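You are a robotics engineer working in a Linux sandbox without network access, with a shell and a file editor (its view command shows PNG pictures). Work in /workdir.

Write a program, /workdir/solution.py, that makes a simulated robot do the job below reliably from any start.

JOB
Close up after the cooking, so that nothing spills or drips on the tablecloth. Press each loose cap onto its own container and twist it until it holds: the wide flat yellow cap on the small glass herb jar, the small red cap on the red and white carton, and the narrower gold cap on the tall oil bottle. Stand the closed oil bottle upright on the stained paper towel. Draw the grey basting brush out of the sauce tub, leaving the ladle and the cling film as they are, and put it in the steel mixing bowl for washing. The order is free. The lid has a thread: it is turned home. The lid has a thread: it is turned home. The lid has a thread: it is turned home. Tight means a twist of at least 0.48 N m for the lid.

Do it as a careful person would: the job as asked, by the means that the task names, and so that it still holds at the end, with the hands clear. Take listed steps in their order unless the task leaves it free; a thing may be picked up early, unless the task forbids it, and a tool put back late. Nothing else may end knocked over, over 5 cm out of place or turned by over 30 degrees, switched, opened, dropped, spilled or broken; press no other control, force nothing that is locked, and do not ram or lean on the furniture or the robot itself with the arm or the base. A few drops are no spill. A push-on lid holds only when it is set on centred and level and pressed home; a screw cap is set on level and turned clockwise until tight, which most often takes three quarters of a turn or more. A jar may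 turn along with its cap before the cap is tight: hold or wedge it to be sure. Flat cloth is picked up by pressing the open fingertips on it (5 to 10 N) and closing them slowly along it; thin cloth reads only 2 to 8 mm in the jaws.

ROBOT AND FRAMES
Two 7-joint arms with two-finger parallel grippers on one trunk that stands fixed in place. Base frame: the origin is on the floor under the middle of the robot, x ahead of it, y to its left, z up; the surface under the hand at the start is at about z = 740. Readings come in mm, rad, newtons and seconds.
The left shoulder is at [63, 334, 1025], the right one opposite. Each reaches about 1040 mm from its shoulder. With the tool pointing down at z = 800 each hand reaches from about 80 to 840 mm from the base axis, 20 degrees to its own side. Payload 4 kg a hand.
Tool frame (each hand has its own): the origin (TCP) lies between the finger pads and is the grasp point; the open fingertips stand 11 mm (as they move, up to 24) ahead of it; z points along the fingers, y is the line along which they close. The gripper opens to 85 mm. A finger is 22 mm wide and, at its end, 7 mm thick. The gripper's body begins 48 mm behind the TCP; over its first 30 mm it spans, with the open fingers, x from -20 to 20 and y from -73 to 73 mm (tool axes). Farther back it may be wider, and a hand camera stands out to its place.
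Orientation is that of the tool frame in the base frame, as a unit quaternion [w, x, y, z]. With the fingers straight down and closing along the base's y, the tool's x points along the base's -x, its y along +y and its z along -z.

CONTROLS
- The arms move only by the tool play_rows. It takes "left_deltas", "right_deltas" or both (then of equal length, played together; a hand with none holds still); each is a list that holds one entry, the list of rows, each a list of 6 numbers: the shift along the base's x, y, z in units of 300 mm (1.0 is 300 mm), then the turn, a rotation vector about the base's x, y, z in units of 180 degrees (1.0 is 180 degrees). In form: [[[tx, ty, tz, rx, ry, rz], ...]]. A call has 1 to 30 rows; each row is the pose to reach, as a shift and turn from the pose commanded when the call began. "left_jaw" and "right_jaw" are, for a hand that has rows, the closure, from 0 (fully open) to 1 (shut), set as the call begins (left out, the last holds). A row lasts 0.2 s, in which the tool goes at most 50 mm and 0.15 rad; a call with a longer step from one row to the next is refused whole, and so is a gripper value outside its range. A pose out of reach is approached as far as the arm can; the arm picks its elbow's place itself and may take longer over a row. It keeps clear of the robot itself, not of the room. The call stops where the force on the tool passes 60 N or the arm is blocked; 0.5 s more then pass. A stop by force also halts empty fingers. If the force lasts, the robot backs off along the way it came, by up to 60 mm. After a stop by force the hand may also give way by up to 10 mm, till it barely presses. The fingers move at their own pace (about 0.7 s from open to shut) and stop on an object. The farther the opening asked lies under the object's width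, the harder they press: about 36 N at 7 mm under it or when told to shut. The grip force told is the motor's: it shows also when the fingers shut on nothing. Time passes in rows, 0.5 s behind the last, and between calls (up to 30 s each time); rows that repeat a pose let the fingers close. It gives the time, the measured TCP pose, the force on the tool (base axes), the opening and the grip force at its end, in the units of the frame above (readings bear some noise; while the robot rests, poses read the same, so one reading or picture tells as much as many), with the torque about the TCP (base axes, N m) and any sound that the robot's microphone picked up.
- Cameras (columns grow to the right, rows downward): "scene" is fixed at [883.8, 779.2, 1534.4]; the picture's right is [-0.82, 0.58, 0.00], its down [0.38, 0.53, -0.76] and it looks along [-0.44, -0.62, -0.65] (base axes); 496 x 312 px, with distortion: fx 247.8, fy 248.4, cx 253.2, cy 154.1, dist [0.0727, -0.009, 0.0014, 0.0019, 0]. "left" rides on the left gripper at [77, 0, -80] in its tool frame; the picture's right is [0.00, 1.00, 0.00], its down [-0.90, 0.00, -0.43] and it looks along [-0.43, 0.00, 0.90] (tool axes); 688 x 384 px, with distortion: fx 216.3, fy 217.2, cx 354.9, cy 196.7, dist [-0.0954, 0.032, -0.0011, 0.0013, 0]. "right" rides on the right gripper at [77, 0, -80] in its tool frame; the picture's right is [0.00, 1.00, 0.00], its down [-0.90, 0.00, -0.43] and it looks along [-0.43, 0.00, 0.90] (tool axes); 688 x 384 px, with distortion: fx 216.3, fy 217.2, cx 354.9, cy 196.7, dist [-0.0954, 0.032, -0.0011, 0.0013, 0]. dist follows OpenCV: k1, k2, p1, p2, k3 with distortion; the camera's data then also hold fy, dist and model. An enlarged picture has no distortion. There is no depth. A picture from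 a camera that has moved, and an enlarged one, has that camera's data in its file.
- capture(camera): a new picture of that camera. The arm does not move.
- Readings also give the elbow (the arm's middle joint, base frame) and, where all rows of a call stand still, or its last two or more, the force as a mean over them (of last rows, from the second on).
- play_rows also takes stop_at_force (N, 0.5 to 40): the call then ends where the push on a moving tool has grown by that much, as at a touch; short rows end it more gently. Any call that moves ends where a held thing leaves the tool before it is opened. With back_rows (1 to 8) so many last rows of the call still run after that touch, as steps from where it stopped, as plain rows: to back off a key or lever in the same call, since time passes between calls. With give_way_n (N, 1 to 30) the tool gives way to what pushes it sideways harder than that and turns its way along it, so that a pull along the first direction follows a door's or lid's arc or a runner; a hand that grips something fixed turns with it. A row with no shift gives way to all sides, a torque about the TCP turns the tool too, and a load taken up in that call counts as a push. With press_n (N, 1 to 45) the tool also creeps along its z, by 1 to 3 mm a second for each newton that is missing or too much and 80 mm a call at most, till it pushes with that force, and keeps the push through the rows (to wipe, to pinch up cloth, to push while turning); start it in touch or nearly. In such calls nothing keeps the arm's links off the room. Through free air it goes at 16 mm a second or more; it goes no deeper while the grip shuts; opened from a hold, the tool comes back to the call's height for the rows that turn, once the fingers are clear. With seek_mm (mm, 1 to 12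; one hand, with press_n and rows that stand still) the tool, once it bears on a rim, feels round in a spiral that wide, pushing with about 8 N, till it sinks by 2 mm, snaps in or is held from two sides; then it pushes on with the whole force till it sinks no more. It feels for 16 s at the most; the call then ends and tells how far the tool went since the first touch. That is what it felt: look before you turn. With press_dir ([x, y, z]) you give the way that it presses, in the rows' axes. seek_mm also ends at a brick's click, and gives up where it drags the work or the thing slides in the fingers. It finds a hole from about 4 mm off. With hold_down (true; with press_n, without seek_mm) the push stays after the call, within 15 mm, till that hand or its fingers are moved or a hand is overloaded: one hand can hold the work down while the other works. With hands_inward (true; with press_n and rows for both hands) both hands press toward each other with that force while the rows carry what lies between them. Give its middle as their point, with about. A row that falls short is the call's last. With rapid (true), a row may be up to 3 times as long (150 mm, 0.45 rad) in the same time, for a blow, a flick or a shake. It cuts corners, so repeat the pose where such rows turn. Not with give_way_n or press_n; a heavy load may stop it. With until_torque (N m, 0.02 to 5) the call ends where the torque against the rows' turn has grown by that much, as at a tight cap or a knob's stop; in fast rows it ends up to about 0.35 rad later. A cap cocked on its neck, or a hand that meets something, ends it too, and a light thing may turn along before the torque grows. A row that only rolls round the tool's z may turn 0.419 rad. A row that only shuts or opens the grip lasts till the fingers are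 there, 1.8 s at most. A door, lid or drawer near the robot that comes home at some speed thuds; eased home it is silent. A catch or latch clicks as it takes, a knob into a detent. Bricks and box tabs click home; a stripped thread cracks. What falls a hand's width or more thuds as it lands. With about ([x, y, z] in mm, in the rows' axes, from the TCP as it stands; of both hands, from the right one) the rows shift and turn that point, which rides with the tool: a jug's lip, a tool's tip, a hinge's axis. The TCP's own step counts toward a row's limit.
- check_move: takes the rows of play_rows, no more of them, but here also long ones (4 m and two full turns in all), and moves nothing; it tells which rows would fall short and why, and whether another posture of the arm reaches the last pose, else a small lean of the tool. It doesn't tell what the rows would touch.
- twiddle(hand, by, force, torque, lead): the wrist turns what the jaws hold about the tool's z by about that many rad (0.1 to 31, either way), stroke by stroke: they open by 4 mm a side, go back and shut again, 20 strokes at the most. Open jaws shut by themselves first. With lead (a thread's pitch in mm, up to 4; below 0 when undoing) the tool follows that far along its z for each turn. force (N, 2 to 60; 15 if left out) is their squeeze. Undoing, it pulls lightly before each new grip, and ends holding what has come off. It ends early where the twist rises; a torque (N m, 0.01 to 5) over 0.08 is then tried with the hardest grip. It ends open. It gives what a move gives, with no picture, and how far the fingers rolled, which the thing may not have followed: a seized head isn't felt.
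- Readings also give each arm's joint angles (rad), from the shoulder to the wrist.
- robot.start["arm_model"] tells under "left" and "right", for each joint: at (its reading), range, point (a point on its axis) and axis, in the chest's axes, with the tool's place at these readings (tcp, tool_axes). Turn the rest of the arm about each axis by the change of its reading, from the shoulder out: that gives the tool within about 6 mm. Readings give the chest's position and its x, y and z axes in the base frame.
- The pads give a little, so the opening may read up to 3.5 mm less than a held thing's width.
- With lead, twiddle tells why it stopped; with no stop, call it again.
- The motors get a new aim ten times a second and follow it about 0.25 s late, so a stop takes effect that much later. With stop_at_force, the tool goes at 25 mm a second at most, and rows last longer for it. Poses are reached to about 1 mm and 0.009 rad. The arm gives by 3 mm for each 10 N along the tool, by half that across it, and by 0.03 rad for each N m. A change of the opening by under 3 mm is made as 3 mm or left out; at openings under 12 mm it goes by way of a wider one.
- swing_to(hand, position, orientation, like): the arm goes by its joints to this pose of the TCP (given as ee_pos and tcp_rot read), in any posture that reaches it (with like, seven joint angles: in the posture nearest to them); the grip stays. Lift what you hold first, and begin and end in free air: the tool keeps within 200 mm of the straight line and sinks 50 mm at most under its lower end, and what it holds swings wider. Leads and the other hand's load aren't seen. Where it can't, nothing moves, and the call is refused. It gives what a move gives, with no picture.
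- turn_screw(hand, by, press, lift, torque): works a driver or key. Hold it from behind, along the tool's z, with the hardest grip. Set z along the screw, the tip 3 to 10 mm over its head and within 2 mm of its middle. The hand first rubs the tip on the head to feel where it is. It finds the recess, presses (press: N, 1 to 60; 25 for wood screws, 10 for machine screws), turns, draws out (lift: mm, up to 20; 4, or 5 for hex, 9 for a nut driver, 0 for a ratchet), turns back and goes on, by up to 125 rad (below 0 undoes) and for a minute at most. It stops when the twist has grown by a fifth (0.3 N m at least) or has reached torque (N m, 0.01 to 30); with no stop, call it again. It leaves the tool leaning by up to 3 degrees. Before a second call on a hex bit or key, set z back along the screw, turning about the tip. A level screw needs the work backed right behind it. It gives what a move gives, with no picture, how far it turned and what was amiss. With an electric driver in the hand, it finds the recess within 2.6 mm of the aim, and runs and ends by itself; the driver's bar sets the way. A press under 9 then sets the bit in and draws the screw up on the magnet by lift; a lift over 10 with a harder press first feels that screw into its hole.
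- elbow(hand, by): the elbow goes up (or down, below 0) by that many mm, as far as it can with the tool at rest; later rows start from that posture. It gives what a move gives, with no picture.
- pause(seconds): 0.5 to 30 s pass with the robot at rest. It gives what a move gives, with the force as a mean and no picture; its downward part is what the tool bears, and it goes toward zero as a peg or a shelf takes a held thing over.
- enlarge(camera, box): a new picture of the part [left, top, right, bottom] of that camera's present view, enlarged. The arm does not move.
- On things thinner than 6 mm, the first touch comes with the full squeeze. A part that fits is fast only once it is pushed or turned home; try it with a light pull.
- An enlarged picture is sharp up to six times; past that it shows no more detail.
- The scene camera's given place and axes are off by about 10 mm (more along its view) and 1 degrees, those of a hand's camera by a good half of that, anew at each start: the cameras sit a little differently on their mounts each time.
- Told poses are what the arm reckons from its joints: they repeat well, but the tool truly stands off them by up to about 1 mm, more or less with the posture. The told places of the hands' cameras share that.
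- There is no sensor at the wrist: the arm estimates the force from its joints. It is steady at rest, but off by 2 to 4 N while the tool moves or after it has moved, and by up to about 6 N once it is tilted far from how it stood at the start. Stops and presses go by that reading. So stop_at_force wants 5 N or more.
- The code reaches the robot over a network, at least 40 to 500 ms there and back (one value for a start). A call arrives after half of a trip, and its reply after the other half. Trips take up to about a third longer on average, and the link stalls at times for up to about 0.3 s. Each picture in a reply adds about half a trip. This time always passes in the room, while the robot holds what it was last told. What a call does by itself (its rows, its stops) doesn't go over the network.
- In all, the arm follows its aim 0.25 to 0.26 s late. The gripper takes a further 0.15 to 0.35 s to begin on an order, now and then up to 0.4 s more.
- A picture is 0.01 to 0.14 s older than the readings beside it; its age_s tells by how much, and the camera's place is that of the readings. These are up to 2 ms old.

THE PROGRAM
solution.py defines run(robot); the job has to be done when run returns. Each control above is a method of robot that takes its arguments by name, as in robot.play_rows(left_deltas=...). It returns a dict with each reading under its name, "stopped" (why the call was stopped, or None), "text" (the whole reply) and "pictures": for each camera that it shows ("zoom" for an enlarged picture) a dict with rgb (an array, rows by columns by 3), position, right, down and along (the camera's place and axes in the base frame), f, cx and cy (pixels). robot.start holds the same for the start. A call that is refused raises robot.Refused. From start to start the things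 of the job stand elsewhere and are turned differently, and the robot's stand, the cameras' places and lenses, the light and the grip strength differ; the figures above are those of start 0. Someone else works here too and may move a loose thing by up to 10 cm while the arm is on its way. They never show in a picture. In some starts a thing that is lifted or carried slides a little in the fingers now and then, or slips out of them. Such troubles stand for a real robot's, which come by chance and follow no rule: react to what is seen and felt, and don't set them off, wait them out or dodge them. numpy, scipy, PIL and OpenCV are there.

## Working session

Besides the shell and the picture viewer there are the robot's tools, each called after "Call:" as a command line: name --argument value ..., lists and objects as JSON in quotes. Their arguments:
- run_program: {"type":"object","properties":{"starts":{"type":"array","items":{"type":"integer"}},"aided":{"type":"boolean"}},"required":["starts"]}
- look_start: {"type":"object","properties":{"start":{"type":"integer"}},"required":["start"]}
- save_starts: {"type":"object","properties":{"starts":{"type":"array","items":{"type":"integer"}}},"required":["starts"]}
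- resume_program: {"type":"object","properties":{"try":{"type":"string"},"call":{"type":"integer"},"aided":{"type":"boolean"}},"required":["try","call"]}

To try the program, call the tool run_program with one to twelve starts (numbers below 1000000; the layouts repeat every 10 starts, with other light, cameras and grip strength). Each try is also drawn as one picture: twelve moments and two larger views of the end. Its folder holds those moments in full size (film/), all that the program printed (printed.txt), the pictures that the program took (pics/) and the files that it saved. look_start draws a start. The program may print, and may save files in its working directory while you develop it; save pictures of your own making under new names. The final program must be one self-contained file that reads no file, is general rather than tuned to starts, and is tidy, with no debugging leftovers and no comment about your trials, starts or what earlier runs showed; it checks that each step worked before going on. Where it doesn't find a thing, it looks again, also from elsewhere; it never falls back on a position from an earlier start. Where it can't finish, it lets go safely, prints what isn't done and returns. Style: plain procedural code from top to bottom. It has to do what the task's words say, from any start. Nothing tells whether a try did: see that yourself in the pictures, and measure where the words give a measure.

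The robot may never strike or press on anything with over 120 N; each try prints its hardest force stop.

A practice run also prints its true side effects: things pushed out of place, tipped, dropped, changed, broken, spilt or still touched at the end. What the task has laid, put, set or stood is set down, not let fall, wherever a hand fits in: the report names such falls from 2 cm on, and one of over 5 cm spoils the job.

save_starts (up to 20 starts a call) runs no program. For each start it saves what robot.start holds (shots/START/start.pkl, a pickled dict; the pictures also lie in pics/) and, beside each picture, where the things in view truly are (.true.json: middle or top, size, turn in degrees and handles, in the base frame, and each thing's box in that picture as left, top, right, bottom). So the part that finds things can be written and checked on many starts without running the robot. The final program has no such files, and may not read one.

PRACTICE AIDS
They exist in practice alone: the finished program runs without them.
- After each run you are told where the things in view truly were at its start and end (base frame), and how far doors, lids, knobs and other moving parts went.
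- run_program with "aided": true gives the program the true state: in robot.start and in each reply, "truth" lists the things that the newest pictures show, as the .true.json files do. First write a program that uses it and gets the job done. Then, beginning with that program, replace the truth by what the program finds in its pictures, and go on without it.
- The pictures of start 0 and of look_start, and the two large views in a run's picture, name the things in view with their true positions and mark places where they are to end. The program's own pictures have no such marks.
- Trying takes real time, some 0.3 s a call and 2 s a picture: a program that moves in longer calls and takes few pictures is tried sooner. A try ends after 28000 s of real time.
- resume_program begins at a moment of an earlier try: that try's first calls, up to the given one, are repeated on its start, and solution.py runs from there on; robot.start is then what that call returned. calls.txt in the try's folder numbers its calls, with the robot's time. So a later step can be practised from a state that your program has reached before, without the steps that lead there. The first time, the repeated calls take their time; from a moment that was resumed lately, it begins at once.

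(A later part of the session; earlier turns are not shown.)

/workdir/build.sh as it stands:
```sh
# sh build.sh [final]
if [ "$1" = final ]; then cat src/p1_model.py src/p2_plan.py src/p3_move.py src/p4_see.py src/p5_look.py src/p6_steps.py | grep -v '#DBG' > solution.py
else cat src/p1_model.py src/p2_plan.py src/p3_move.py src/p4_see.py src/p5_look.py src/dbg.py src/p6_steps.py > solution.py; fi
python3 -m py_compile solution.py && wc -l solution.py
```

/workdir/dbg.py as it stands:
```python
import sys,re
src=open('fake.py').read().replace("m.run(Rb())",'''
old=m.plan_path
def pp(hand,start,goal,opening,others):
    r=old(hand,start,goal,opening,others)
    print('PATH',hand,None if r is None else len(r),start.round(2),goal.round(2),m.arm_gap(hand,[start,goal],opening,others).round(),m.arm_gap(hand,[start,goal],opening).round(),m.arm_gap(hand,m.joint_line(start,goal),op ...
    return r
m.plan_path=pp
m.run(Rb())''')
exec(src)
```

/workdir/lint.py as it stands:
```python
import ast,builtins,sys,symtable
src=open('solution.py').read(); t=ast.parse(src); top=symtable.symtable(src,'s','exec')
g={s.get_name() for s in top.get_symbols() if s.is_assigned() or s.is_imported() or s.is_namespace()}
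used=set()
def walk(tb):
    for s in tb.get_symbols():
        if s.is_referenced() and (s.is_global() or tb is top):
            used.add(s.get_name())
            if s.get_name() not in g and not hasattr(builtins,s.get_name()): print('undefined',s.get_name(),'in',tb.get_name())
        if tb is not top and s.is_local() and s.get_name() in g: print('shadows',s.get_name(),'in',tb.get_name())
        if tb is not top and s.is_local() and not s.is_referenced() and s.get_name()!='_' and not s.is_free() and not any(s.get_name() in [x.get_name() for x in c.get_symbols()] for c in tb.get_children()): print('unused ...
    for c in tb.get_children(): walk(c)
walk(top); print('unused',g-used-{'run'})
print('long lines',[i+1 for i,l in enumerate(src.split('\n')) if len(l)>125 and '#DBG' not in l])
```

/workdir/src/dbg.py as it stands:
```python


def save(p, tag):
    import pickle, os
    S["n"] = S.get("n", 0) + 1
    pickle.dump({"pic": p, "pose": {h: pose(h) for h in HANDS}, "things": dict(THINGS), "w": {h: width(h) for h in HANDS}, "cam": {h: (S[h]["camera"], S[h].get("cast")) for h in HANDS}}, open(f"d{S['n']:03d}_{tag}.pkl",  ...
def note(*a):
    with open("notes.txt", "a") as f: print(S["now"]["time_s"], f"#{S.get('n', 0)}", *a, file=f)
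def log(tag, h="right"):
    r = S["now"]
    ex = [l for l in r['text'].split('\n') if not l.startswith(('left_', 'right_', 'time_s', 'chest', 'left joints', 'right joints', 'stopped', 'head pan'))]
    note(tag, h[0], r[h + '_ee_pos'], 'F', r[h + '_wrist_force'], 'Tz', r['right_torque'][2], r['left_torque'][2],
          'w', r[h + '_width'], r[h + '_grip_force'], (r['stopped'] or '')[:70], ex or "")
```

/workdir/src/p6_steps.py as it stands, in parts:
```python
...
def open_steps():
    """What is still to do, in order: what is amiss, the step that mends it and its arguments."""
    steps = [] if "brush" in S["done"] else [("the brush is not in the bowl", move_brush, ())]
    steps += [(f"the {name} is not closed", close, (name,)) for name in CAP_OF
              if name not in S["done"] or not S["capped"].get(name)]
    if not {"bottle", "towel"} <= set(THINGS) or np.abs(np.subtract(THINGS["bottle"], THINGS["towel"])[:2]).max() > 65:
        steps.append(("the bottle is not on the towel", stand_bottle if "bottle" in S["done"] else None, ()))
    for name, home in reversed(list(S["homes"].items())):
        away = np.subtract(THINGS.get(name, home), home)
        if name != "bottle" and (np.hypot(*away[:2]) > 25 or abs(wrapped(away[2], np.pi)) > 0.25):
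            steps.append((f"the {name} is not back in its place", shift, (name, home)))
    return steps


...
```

```bash
cd /workdir && sed -i -E 's/\brise\(/raise_hand(/g; s/\broll\(/roll_hand(/g; s/\bshift\(/move_container(/g; s/\bwidth\(/jaw_width(/g; s/\bspot\(/patch(/g; s/, shift, \(name, home\)/, move_container, (name, home)/' src/p*.py && sh build.sh && python3 lint.py | grep -E "undefined|^unused \{|shadows" | grep -vE "height|radius"
```

```text
1550 solution.py
undefined width in save
```

Call:
run_program --starts '[40,42]'

```text
start 40: the program crashed; ended at 8 s after 3 calls; force stops 0; side effects: none; picture: runs/015_start40/film.png
truly, at the start (base frame, mm): spice jar middle [244.0, -149.0, 790.0], turned -22.0 degrees; passata carton middle [419.0, -215.0, 806.0], turned 0.0 degrees; olive oil bottle middle [337.0, -285.0, 884.0], turned -173.0 degrees; stained paper towel middle [358.0, 238.0, 741.0], its own corners [[233.0, 123.0, 740.0], [483.0, 125.0, 741.0], [482.0, 353.0, 740.0], [230.0, 351.0, 740.0]], 100% lying open; basting brush middle [639.0, 443.0, 837.0], turned -11.0 degrees; steel mixing bowl middle [313.0, -490.0, 795.0], turned 4.0 degrees; lid middle [330.0, 20.0, 749.0], turned 0.0 degrees; lid middle [330.0, -80.0, 745.0], turned 0.0 degrees; clean paper towel middle [378.0, 205.0, 740.0], its own corners [[264.0, 90.0, 740.0], [492.0, 90.0, 740.0], [492.0, 320.0, 740.0], [264.0, 320.0, 740.0]], 100% lying open
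truly, at the end (base frame, mm): spice jar middle [244.0, -149.0, 790.0], turned -22.0 degrees; passata carton middle [419.0, -215.0, 806.0], turned 0.0 degrees; olive oil bottle middle [337.0, -285.0, 884.0], turned -173.0 degrees; stained paper towel middle [358.0, 238.0, 741.0], its own corners [[233.0, 123.0, 740.0], [483.0, 125.0, 741.0], [482.0, 353.0, 740.0], [230.0, 351.0, 740.0]], 100% lying open; basting brush middle [639.0, 443.0, 837.0], turned -11.0 degrees; steel mixing bowl middle [313.0, -490.0, 795.0], turned 4.0 degrees; cling film middle [537.0, 411.0, 817.0], turned -7.0 degrees; clean paper towel middle [378.0, 205.0, 740.0], its own corners [[264.0, 90.0, 740.0], [492.0, 90.0, 740.0], [492.0, 320.0, 740.0], [264.0, 320.0, 740.0]], 100% lying open
Traceback (most recent call last):
  File "solution.py", line 1532, in run
    survey()
    ~~~~~~^^
  File "solution.py", line 1068, in survey
    pictures = look_round(offset)
  File "solution.py", line 1028, in look_round
    pictures.append(capture(hand))
                    ~~~~~~~^^^^^^
  File "solution.py", line 927, in capture
    save(picture, "wide")  #DBG
    ~~~~^^^^^^^^^^^^^^^^^
  File "solution.py", line 1146, in save
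    pickle.dump({"pic": p, "pose": {h: pose(h) for h in HANDS}, "things": dict(THINGS), "w": {h: width(h) for h in HANDS}, "cam": {h: (S[h]["camera"], S[h].get("cast")) for h in HANDS}}, open(f"d{S['n']:03d}_{tag}.pkl", "wb"))
                                                                                                 ^^^^^
NameError: name 'width' is not defined

start 42: the program crashed; ended at 7 s after 3 calls; force stops 0; side effects: none; picture: runs/015_start42/film.png
truly, at the start (base frame, mm): spice jar middle [316.0, 14.0, 790.0], turned -137.0 degrees; passata carton middle [373.0, -86.0, 806.0], turned -9.0 degrees; olive oil bottle middle [441.0, -223.0, 884.0], turned -81.0 degrees; stained paper towel middle [408.0, 288.0, 741.0], its own corners [[283.0, 173.0, 740.0], [533.0, 175.0, 741.0], [532.0, 403.0, 740.0], [280.0, 401.0, 740.0]], 100% lying open; basting brush middle [689.0, 493.0, 837.0], turned -11.0 degrees; steel mixing bowl middle [357.0, -475.0, 795.0], turned 171.0 degrees; lid middle [380.0, 70.0, 749.0], turned 0.0 degrees; clean paper towel middle [428.0, 255.0, 740.0], its own corners [[314.0, 140.0, 740.0], [542.0, 140.0, 740.0], [542.0, 370.0, 740.0], [314.0, 370.0, 740.0]], 100% lying open; glass bowl middle [633.0, 271.0, 783.0], turned 0.0 degrees; lid middle [380.0, -30.0, 745.0], turned 0.0 degrees; egg yolk middle [607.0, 260.0, 749.0]; lid middle [380.0, -150.0, 750.0], turned 0.0 degrees
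truly, at the end (base frame, mm): spice jar middle [316.0, 14.0, 790.0], turned -137.0 degrees; passata carton middle [373.0, -86.0, 806.0], turned -9.0 degrees; olive oil bottle middle [441.0, -223.0, 884.0], turned -81.0 degrees; stained paper towel middle [408.0, 288.0, 741.0], its own corners [[283.0, 173.0, 740.0], [533.0, 175.0, 741.0], [532.0, 403.0, 740.0], [280.0, 401.0, 740.0]], 100% lying open; basting brush middle [689.0, 493.0, 837.0], turned -11.0 degrees; steel mixing bowl middle [357.0, -475.0, 795.0], turned 171.0 degrees; cling film middle [587.0, 461.0, 817.0], turned -7.0 degrees; clean paper towel middle [428.0, 255.0, 740.0], its own corners [[314.0, 140.0, 740.0], [542.0, 140.0, 740.0], [542.0, 370.0, 740.0], [314.0, 370.0, 740.0]], 100% lying open; lid middle [380.0, -150.0, 750.0], turned 0.0 degrees
Traceback (most recent call last):
  File "solution.py", line 1532, in run
    survey()
    ~~~~~~^^
  File "solution.py", line 1068, in survey
    pictures = look_round(offset)
  File "solution.py", line 1028, in look_round
    pictures.append(capture(hand))
                    ~~~~~~~^^^^^^
  File "solution.py", line 927, in capture
    save(picture, "wide")  #DBG
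    ~~~~^^^^^^^^^^^^^^^^^
  File "solution.py", line 1146, in save
    pickle.dump({"pic": p, "pose": {h: pose(h) for h in HANDS}, "things": dict(THINGS), "w": {h: width(h) for h in HANDS}, "cam": {h: (S[h]["camera"], S[h].get("cast")) for h in HANDS}}, open(f"d{S['n']:03d}_{tag}.pkl", "wb"))
                                                                                                 ^^^^^
NameError: name 'width' is not defined
```

```bash
cd /workdir && sed -i -E 's/\bwidth\(/jaw_width(/g' src/dbg.py && sh build.sh && python3 lint.py | grep -E "undefined|^unused \{"
```

```text
1550 solution.py
```

Call:
run_program --starts '[40,42]'

```text
start 40: the program ran to its end; ended at 1343 s after 695 calls; force stops 0; side effects: none; picture: runs/016_start40/film.png
truly, at the start (base frame, mm): spice jar middle [244.0, -149.0, 790.0], turned -22.0 degrees; passata carton middle [419.0, -215.0, 806.0], turned 0.0 degrees; olive oil bottle middle [337.0, -285.0, 884.0], turned -173.0 degrees; stained paper towel middle [358.0, 238.0, 741.0], its own corners [[233.0, 123.0, 740.0], [483.0, 125.0, 741.0], [482.0, 353.0, 740.0], [230.0, 351.0, 740.0]], 100% lying open; basting brush middle [639.0, 443.0, 837.0], turned -11.0 degrees; steel mixing bowl middle [313.0, -490.0, 795.0], turned 4.0 degrees; lid middle [330.0, 20.0, 749.0], turned 0.0 degrees; lid middle [330.0, -80.0, 745.0], turned 0.0 degrees; clean paper towel middle [378.0, 205.0, 740.0], its own corners [[264.0, 90.0, 740.0], [492.0, 90.0, 740.0], [492.0, 320.0, 740.0], [264.0, 320.0, 740.0]], 100% lying open
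truly, at the end (base frame, mm): spice jar middle [244.0, -149.0, 790.0], turned -24.0 degrees; passata carton middle [420.0, -215.0, 806.0], turned -1.0 degrees; olive oil bottle middle [354.0, 243.0, 885.0], turned 160.0 degrees; stained paper towel middle [358.0, 239.0, 741.0], its own corners [[234.0, 123.0, 740.0], [483.0, 126.0, 741.0], [483.0, 354.0, 740.0], [231.0, 351.0, 740.0]], 100% lying open; basting brush middle [314.0, -556.0, 821.0], turned -90.0 degrees; steel mixing bowl middle [313.0, -490.0, 795.0], turned 4.0 degrees; lid middle [353.0, 243.0, 1022.0], turned -172.0 degrees; cling film middle [537.0, 411.0, 817.0], turned -7.0 degrees; cast-iron skillet middle [360.0, 570.0, 783.0], turned 73.0 degrees; bacon rasher middle [400.0, 475.0, 765.0]; bacon rasher middle [347.0, 536.0, 765.0]; bacon rasher middle [361.0, 575.0, 764.0]; bacon rasher middle [318.0, 500.0, 765.0]; bacon rasher middle [330.0, 457.0, 764.0]; lid middle [420.0, -215.0, 871.0], turned -152.0 degrees; round wooden board middle [345.0, 508.0, 748.0], turned 20.0 degrees
Looking again: the right hand has no place to look at [326.  18. 758.] from.
Looking again: the bowl is not to be seen.
Looking again: right hand: stopped in row 19 (right hand): the held thing left the tool; the commanded pose is now the measured one.
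The cap of the jar is tight: 0.83 N m after 4.6 rad.
The cap of the carton is tight: 1.07 N m after 4.8 rad.
Looking again: the bottle is no longer where it was.
Looking again: the gold cap has slipped in the fingers.
The cap of the bottle is tight: 0.79 N m after 4.9 rad.
Looking again: no way to carry the carton.
Done.

start 42: the program ran to its end; ended at 840 s after 476 calls; force stops 0; side effects: none; picture: runs/016_start42/film.png
truly, at the start (base frame, mm): spice jar middle [316.0, 14.0, 790.0], turned -137.0 degrees; passata carton middle [373.0, -86.0, 806.0], turned -9.0 degrees; olive oil bottle middle [441.0, -223.0, 884.0], turned -81.0 degrees; stained paper towel middle [408.0, 288.0, 741.0], its own corners [[283.0, 173.0, 740.0], [533.0, 175.0, 741.0], [532.0, 403.0, 740.0], [280.0, 401.0, 740.0]], 100% lying open; basting brush middle [689.0, 493.0, 837.0], turned -11.0 degrees; steel mixing bowl middle [357.0, -475.0, 795.0], turned 171.0 degrees; lid middle [380.0, 70.0, 749.0], turned 0.0 degrees; clean paper towel middle [428.0, 255.0, 740.0], its own corners [[314.0, 140.0, 740.0], [542.0, 140.0, 740.0], [542.0, 370.0, 740.0], [314.0, 370.0, 740.0]], 100% lying open; glass bowl middle [633.0, 271.0, 783.0], turned 0.0 degrees; lid middle [380.0, -30.0, 745.0], turned 0.0 degrees; egg yolk middle [607.0, 260.0, 749.0]; lid middle [380.0, -150.0, 750.0], turned 0.0 degrees
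truly, at the end (base frame, mm): spice jar middle [316.0, 13.0, 790.0], turned -137.0 degrees; passata carton middle [374.0, -85.0, 806.0], turned -8.0 degrees; olive oil bottle middle [404.0, 284.0, 885.0], turned -88.0 degrees; stained paper towel middle [408.0, 288.0, 741.0], its own corners [[284.0, 172.0, 740.0], [533.0, 175.0, 741.0], [532.0, 403.0, 740.0], [281.0, 400.0, 740.0]], 100% lying open; basting brush middle [390.0, -531.0, 828.0], turned -59.0 degrees; steel mixing bowl middle [357.0, -475.0, 795.0], turned 171.0 degrees; lid middle [404.0, 284.0, 1022.0], turned 95.0 degrees; cling film middle [587.0, 461.0, 817.0], turned -7.0 degrees; cast-iron skillet middle [410.0, 620.0, 783.0], turned 73.0 degrees; bacon rasher middle [380.0, 507.0, 764.0]; bacon rasher middle [368.0, 550.0, 765.0]; bacon rasher middle [450.0, 525.0, 765.0]; bacon rasher middle [397.0, 586.0, 765.0]; bacon rasher middle [411.0, 625.0, 764.0]; round wooden board middle [395.0, 558.0, 748.0], turned 20.0 degrees
Looking again: the right hand has no place to look at [375.  76. 758.] from.
The cap of the jar is tight: 0.82 N m after 4.6 rad.
The cap of the carton is tight: 0.83 N m after 4.8 rad.
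The cap of the bottle is tight: 0.78 N m after 4.9 rad.
Done.
```

```bash
cd /workdir; ls runs/016_start40 | grep -v pkl; grep -vE " go |  off |find (bottle|carton|jar|bowl|yellow|gold|red)|twist" runs/016_start40/notes.txt | cut -c1-170 | head -150
```

```text
calls.txt
film
film.png
notes.txt
pics
printed.txt
solution.py
36.7 #5 towel 220.0 [351. 223.   0.] 0.46
42.6 #6 examine bottle [ 334.5 -286.9    0. ] [0.56, 0.11]
44.6 #7 examine bottle [ 333.7 -287.7    0. ] [0.68, 0.11]
48.3 #8 examine carton [ 414.9 -213.3    0. ] [0.89, 0.27]
51.3 #9 examine jar [ 239.6 -147.8    0. ] [0.64, 0.16]
53.3 #10 examine jar [ 239.5 -147.     0. ] [0.69, 0.13]
61.5 #11 examine bowl [ 319.7 -491.4    0. ] [0.31]
63.4 #12 examine bowl [ 302.5 -486.2    0. ] [0.32]
65.4 #13 examine bowl [ 317.8 -491.4    0. ] [0.31]
75.4 #14 examine yellow cap [325.2  21.2   0. ] [0.51]
77.5 #15 examine yellow cap [325.2  22.    0. ] [0.51]
81.3 #16 examine gold cap [ 326.2 -200.4    0. ] [0.51]
84.3 #17 examine red cap [325.9 -80.7   0. ] [0.65]
110.0 #23 examine bowl [ 319.2 -496.2    0. ] [0.31]
112.0 #24 examine bowl [ 319.4 -497.4    0. ] [0.31]
114.0 #25 examine bowl [ 320.2 -494.     0. ] [0.31]
152.5 #31 examine bowl [ 318.9 -496.2    0. ] [0.31]
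154.4 #32 examine bowl [ 321.3 -496.2    0. ] [0.32]
156.4 #33 examine bowl [ 318.5 -495.8    0. ] [0.31]
166.9 #34 examine yellow cap [326.2  17.8   0. ] [0.5]
208.1 #38 calibrated left [-6.295e+00 -1.061e+00 -4.011e+00 -0.000e+00  1.000e-03  1.000e-03] 0.17
208.1 #38 TROUBLE the right hand has no place to look at [326.  18. 758.] from
234.3 #43 towel 220.0 [352. 227.   0.] 0.45
242.2 #44 examine bowl [ 319.  -495.7    0. ] [0.31]
244.2 #45 examine bowl [ 321.5 -495.2    0. ] [0.32]
246.1 #46 examine bowl [ 318.3 -493.9    0. ] [0.31]
276.8 #52 examine bowl [ 319.7 -495.     0. ] [0.31]
278.7 #53 examine bowl [ 319.  -497.1    0. ] [0.31]
280.7 #54 examine bowl [ 302.9 -491.7    0. ] [0.31]
319.0 #60 examine bowl [ 319.1 -496.1    0. ] [0.31]
320.9 #61 examine bowl [ 320.8 -495.8    0. ] [0.32]
322.9 #62 examine bowl [ 318.2 -495.6    0. ] [0.31]
333.4 #63 examine yellow cap [326.4  17.6   0. ] [0.51]
355.3 #67 calibrated right [-3.9850e+00  6.6890e+00 -1.9056e+01  7.0000e-03  2.0000e-03  1.0000e-03] 0.18
358.9 #68 examine bottle [ 337.7 -285.1    0. ] [0.58, 0.12]
361.7 #69 examine carton [ 419.5 -214.4    0. ] [0.7, 0.3]
364.8 #70 examine jar [ 244.3 -148.6    0. ] [0.74, 0.01]
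367.6 #71 examine yellow cap [330.   20.6   0. ] [0.89]
370.4 #72 examine gold cap [ 330.4 -199.2    0. ] [0.94]
372.7 #73 examine red cap [330.2 -79.3   0. ] [0.92]
372.7 #73 STEP the brush is not in the bowl
372.7 #73 TROUBLE the bowl is not to be seen
397.5 #78 towel 214.0 [350. 238.   0.] 0.44
400.4 #79 examine bowl [ 314.8 -489.4    0. ] [0.81]
400.4 #79 STEP the brush is not in the bowl
402.4 #80 examine bowl [ 314.7 -489.4    0. ] [0.81]
402.4 #80 in bowl 0.0
402.4 #80 find brush [589.1 452.6   6. ] 105 0.55
410.9 #82 brush [590.68 454.63   6.11] 106.5 0.73
423.6 #82 took brush l [590.6, 454.9, 863.3] F [0.0, 0.0, -0.6] Tz 0.01 0.14 w 29.5 42.4  
426.8 #82 lifted brush l [591.2, 454.4, 993.7] F [-0.4, -0.2, -1.4] Tz -0.01 0.16 w 29.5 42.5  
426.8 #82 lay [329.72165089 227.58020322 752.        ] -2.4
436.0 #82 lowered l [329.7, 227.2, 774.7] F [-0.2, -0.7, 0.4] Tz 0.01 0.16 w 27.6 42.4 stopped in row 10 (left hand): the force on the tool changed by as muc 
458.6 #84 brush [332.31 230.    -2.4 ] 16.5 0.75
473.1 #84 took brush r [328.1, 226.1, 772.7] F [0.0, -0.1, -0.2] Tz 0.07 -0.07 w 28.4 42.8  
476.6 #84 lifted brush r [327.7, 225.9, 902.4] F [0.1, 0.2, -1.0] Tz -0.06 -0.05 w 28.0 43.0  
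481.2 #84 TROUBLE right hand: stopped in row 19 (right hand): the held thing left the tool; the commanded pose is now the measured one
509.0 #89 towel 214.0 [351. 238.   0.] 0.46
509.0 #89 STEP the brush is not in the bowl
512.0 #90 examine bowl [ 315.  -489.1    0. ] [0.81]
512.0 #90 in bowl 0.0
512.0 #90 find brush [396.  -54.9   1.6] 15 0.54
523.7 #92 brush [395.09 -53.96   1.64] 16.5 0.66
539.2 #92 took brush r [394.9, -47.8, 772.1] F [0.4, 1.6, 0.6] Tz 0.13 0.25 w 27.6 42.7  
542.5 #92 lifted brush r [395.0, -49.2, 902.8] F [-1.5, -0.2, -1.3] Tz 0.05 0.26 w 27.6 42.7  
551.0 #93 examine bowl [ 314.8 -490.3    0. ] [0.68]
551.0 #93 lay [ 314.77563938 -512.31764648  802.        ] -1.5707963267948966
563.7 #93 lowered r [315.3, -506.5, 817.2] F [-0.9, 0.4, 1.9] Tz 0.07 0.03 w 27.2 42.6 stopped in row 12 (right hand): the force on the tool changed by as mu 
569.4 #94 examine bowl [ 313.3 -489.5    0. ] [0.72]
569.4 #94 in bowl 1.0
595.8 #99 towel 214.0 [351. 238.   0.] 0.44
595.8 #99 STEP the jar is not closed
600.0 #100 examine yellow cap [329.8  20.7   0. ] [0.88]
612.7 #100 took yellow cap r [330.0, 20.8, 766.6] F [-0.4, 0.5, -0.4] Tz 0.08 -0.02 w 38.8 42.9  
622.7 #101 examine jar [ 244.  -148.4    0. ] [0.73, 0.04]
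622.7 #102 in hand yellow cap [1.36 0.94]
622.7 #102 hold jar az-105 dip17 up z47 w43 st1.6 used 0.1 yaw -1.20
626.0 #103 in hand yellow cap [1.34 0.89]
634.9 #103 touch 11.3 r [244.1, -148.6, 854.9] F [-0.5, 0.0, 0.6] Tz 0.13 0.08 w 38.8 42.4 stopped in row 11 (right hand): the force on the tool changed by as mu 
634.9 #104 in hand yellow cap [1.26 0.89]
662.0 #104 took jar l [246.3, -141.9, 787.3] F [2.0, -0.5, -3.8] Tz 0.04 -0.24 w 42.4 42.2  
663.6 #104 press 11.4 r [243.9, -148.4, 854.8] F [-0.8, -1.3, 6.3] Tz 0.01 -0.08 w 38.8 42.7  
674.1 #104 took yellow cap r [244.0, -148.3, 854.0] F [-0.9, 1.3, 0.2] Tz -0.06 -0.23 w 38.8 42.7  
686.7 #104 took yellow cap r [244.3, -148.6, 854.5] F [-0.6, 0.2, 3.1] Tz 0.03 -0.12 w 38.8 42.7  
704.1 #105 examine jar [ 244.2 -148.     0. ] [0.0, 0.92]
742.5 #110 towel 216.0 [351. 238.   0.] 0.43
742.5 #110 STEP the carton is not closed
754.3 #111 examine red cap [330.3 -79.1   0. ] [0.92]
766.4 #111 took red cap r [330.6, -79.0, 766.6] F [-0.4, 0.8, 0.7] Tz 0.13 0.06 w 27.2 42.5  
774.1 #112 examine carton [ 419.3 -214.7    0. ] [0.68, 0.3]
774.1 #113 in hand red cap [1.13 0.75]
774.1 #113 hold carton az-88 dip29 dn z70 w75 st1.6 used 0.3 yaw -1.06
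777.5 #114 in hand red cap [1.05 0.78]
785.3 #114 touch -0.2 r [419.6, -214.8, 899.5] F [-0.9, -0.2, 0.3] Tz 0.05 0.07 w 27.2 42.6 stopped in row 5 (right hand): the force on the tool changed by as muc 
785.3 #115 in hand red cap [1.33 0.79]
806.5 #115 took carton l [419.3, -214.3, 810.3] F [1.7, 0.5, -1.7] Tz 0.03 -0.05 w 73.6 16.5  
808.1 #115 press 4.4 r [418.6, -214.3, 894.9] F [-1.8, -0.8, 10.4] Tz 0.07 0.02 w 27.2 42.8  
817.9 #115 took red cap r [419.0, -214.3, 893.9] F [-0.6, -0.2, -1.7] Tz -0.09 0.0 w 27.2 43.0  
831.0 #115 took red cap r [419.0, -214.7, 893.9] F [0.1, -0.4, -0.4] Tz 0.02 0.07 w 27.2 43.1  
843.7 #115 took red cap r [418.9, -214.8, 894.1] F [0.4, -0.1, 0.3] Tz -0.07 0.04 w 26.7 43.0  
858.8 #116 examine carton [ 418.8 -214.1    0. ] [0.17, 1.0]
900.0 #121 towel 216.0 [350. 237.   0.] 0.43
900.0 #121 STEP the bottle is not closed
900.0 #121 room ('bottle', [np.float64(257.73106065530953), np.float64(-325.1165203412296), np.float64(0.1499999999999999)])
906.6 #122 examine bottle [ 337.2 -284.2    0. ] [0.47, 0.12]
919.6 #122 took bottle r [337.5, -283.8, 1008.3] F [-1.4, 0.1, -0.3] Tz 0.11 -0.03 w 27.2 42.9  
920.7 #122 lifted bottle 10 r [336.9, -284.0, 1016.2] F [-0.5, -0.6, -7.2] Tz -0.13 -0.03 w 27.2 43.6  
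922.5 #122 carried bottle r [257.1, -324.5, 1020.3] F [-0.2, 0.8, -7.8] Tz -0.01 -0.08 w 27.2 42.5  
924.6 #122 lowered r [257.5, -325.3, 1008.0] F [-1.7, 0.6, -5.9] Tz 0.07 -0.13 w 27.2 42.6 stopped in row 6 (right hand): the force on the tool changed by as muc 
929.7 #123 examine bottle [ 259.4 -324.1    0. ] [0.29, 0.06]
929.7 #123 TROUBLE the bottle is no longer where it was
956.4 #128 towel 216.0 [350. 238.   0.] 0.43
956.4 #128 STEP the bottle is not closed
956.4 #128 room ('carton', [np.float64(438.8117218090346), np.float64(-194.07242404944665), np.float64(1.3962634015954638)])
960.7 #129 examine carton [ 419.3 -213.8    0. ] [0.16, 0.99]
970.6 #129 took carton r [419.0, -213.8, 853.7] F [0.3, 0.8, -0.5] Tz 0.08 -0.02 w 46.1 20.9  
971.7 #129 lifted carton 10 r [420.4, -212.8, 865.0] F [-0.5, 0.2, -4.9] Tz -0.12 0.0 w 46.1 20.6  
974.9 #129 carried carton r [438.5, -194.0, 863.0] F [-0.1, 0.4, -5.8] Tz 0.02 -0.01 w 46.1 20.8  
976.9 #129 lowered r [438.2, -193.2, 853.8] F [-0.2, 1.0, -2.3] Tz 0.14 -0.03 w 46.1 20.5 stopped in row 6 (right hand): the force on the tool changed by as muc 
982.1 #130 examine carton [ 438.1 -193.1    0. ] [0.16, 1.0]
991.0 #131 examine gold cap [ 330.5 -199.5    0. ] [0.93]
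1003.8 #131 took gold cap r [330.9, -199.4, 767.2] F [0.1, -0.6, -0.4] Tz 0.09 0.02 w 32.1 42.9  
1016.8 #132 examine bottle [ 257.6 -325.4    0. ] [0.45, 0.0]
1016.8 #133 in hand gold cap [0.   0.74]
1016.8 #133 TROUBLE the gold cap has slipped in the fingers
1046.3 #138 towel 232.0 [350. 238.   0.] 0.43
1054.7 #138 lowered r [330.6, -199.8, 763.5] F [-0.2, 0.3, 1.6] Tz 0.14 0.01 w 32.1 42.7 stopped in row 11 (right hand): the force on the tool changed by as mu 
1067.9 #138 STEP the bottle is not closed
1077.8 #139 examine gold cap [ 330.9 -198.9    0. ] [0.94]
1090.7 #139 took gold cap r [331.1, -198.9, 766.9] F [-0.4, 0.7, 0.8] Tz 0.08 -0.05 w 32.1 42.9  
1103.8 #140 examine bottle [ 257.5 -325.5    0. ] [0.45, 0.0]
1103.8 #141 in hand gold cap [0.86 0.74]
1103.8 #141 hold bottle az-81 dip17 up z177 w62 st2.4 used 0.0 yaw -1.93
1108.4 #142 in hand gold cap [0.68 0.75]
1117.4 #142 touch 13.1 r [257.8, -325.6, 1041.8] F [-0.6, 1.1, 0.0] Tz 0.16 -0.04 w 32.1 43.1 stopped in row 11 (right hand): the force on the tool changed by as mu 
1117.4 #143 in hand gold cap [0.65 0.74]
1140.2 #143 took bottle l [256.8, -322.3, 917.1] F [-0.5, 1.4, -3.8] Tz 0.1 -0.27 w 61.6 42.7  
1141.8 #143 press 13.2 r [257.9, -325.3, 1041.7] F [-1.9, 0.4, 9.9] Tz 0.1 -0.26 w 32.1 42.8  
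1154.7 #143 took gold cap r [257.5, -325.1, 1040.8] F [-0.4, 0.4, -0.9] Tz 0.04 -0.24 w 32.3 42.8  
1173.8 #143 took gold cap r [257.5, -325.2, 1040.9] F [-0.8, 1.0, 0.0] Tz 0.03 -0.14 w 32.3 42.6  
1186.1 #144 examine bottle [ 257.2 -324.9    0. ] [0.22, 0.93]
1191.0 #144 lifted bottle 10 l [256.5, -322.1, 926.1] F [2.1, 1.6, -11.3] Tz -0.05 -0.3 w 61.6 41.8  
1198.6 #144 carried bottle l [350.9, 240.9, 929.7] F [3.9, -0.8, -9.2] Tz -0.04 -0.49 w 61.6 42.6  
1200.2 #144 lowered l [350.7, 240.3, 926.3] F [3.1, 0.6, -5.9] Tz -0.04 -0.35 w 61.6 42.2 stopped in row 4 (left hand): the force on the tool changed by as much 
1218.8 #145 examine bottle [352.9 242.7   0. ] [0.22, 0.92]
1245.5 #150 towel 216.0 [351. 234.   0.] 0.27
1245.5 #150 STEP the carton is not back in its place
1249.7 #151 examine carton [ 438.1 -193.2    0. ] [0.16, 0.99]
1262.8 #151 took carton r [437.9, -193.0, 853.9] F [-1.5, -0.5, -0.2] Tz 0.14 0.0 w 46.3 21.3  
1262.8 #151 TROUBLE no way to carry the carton
```

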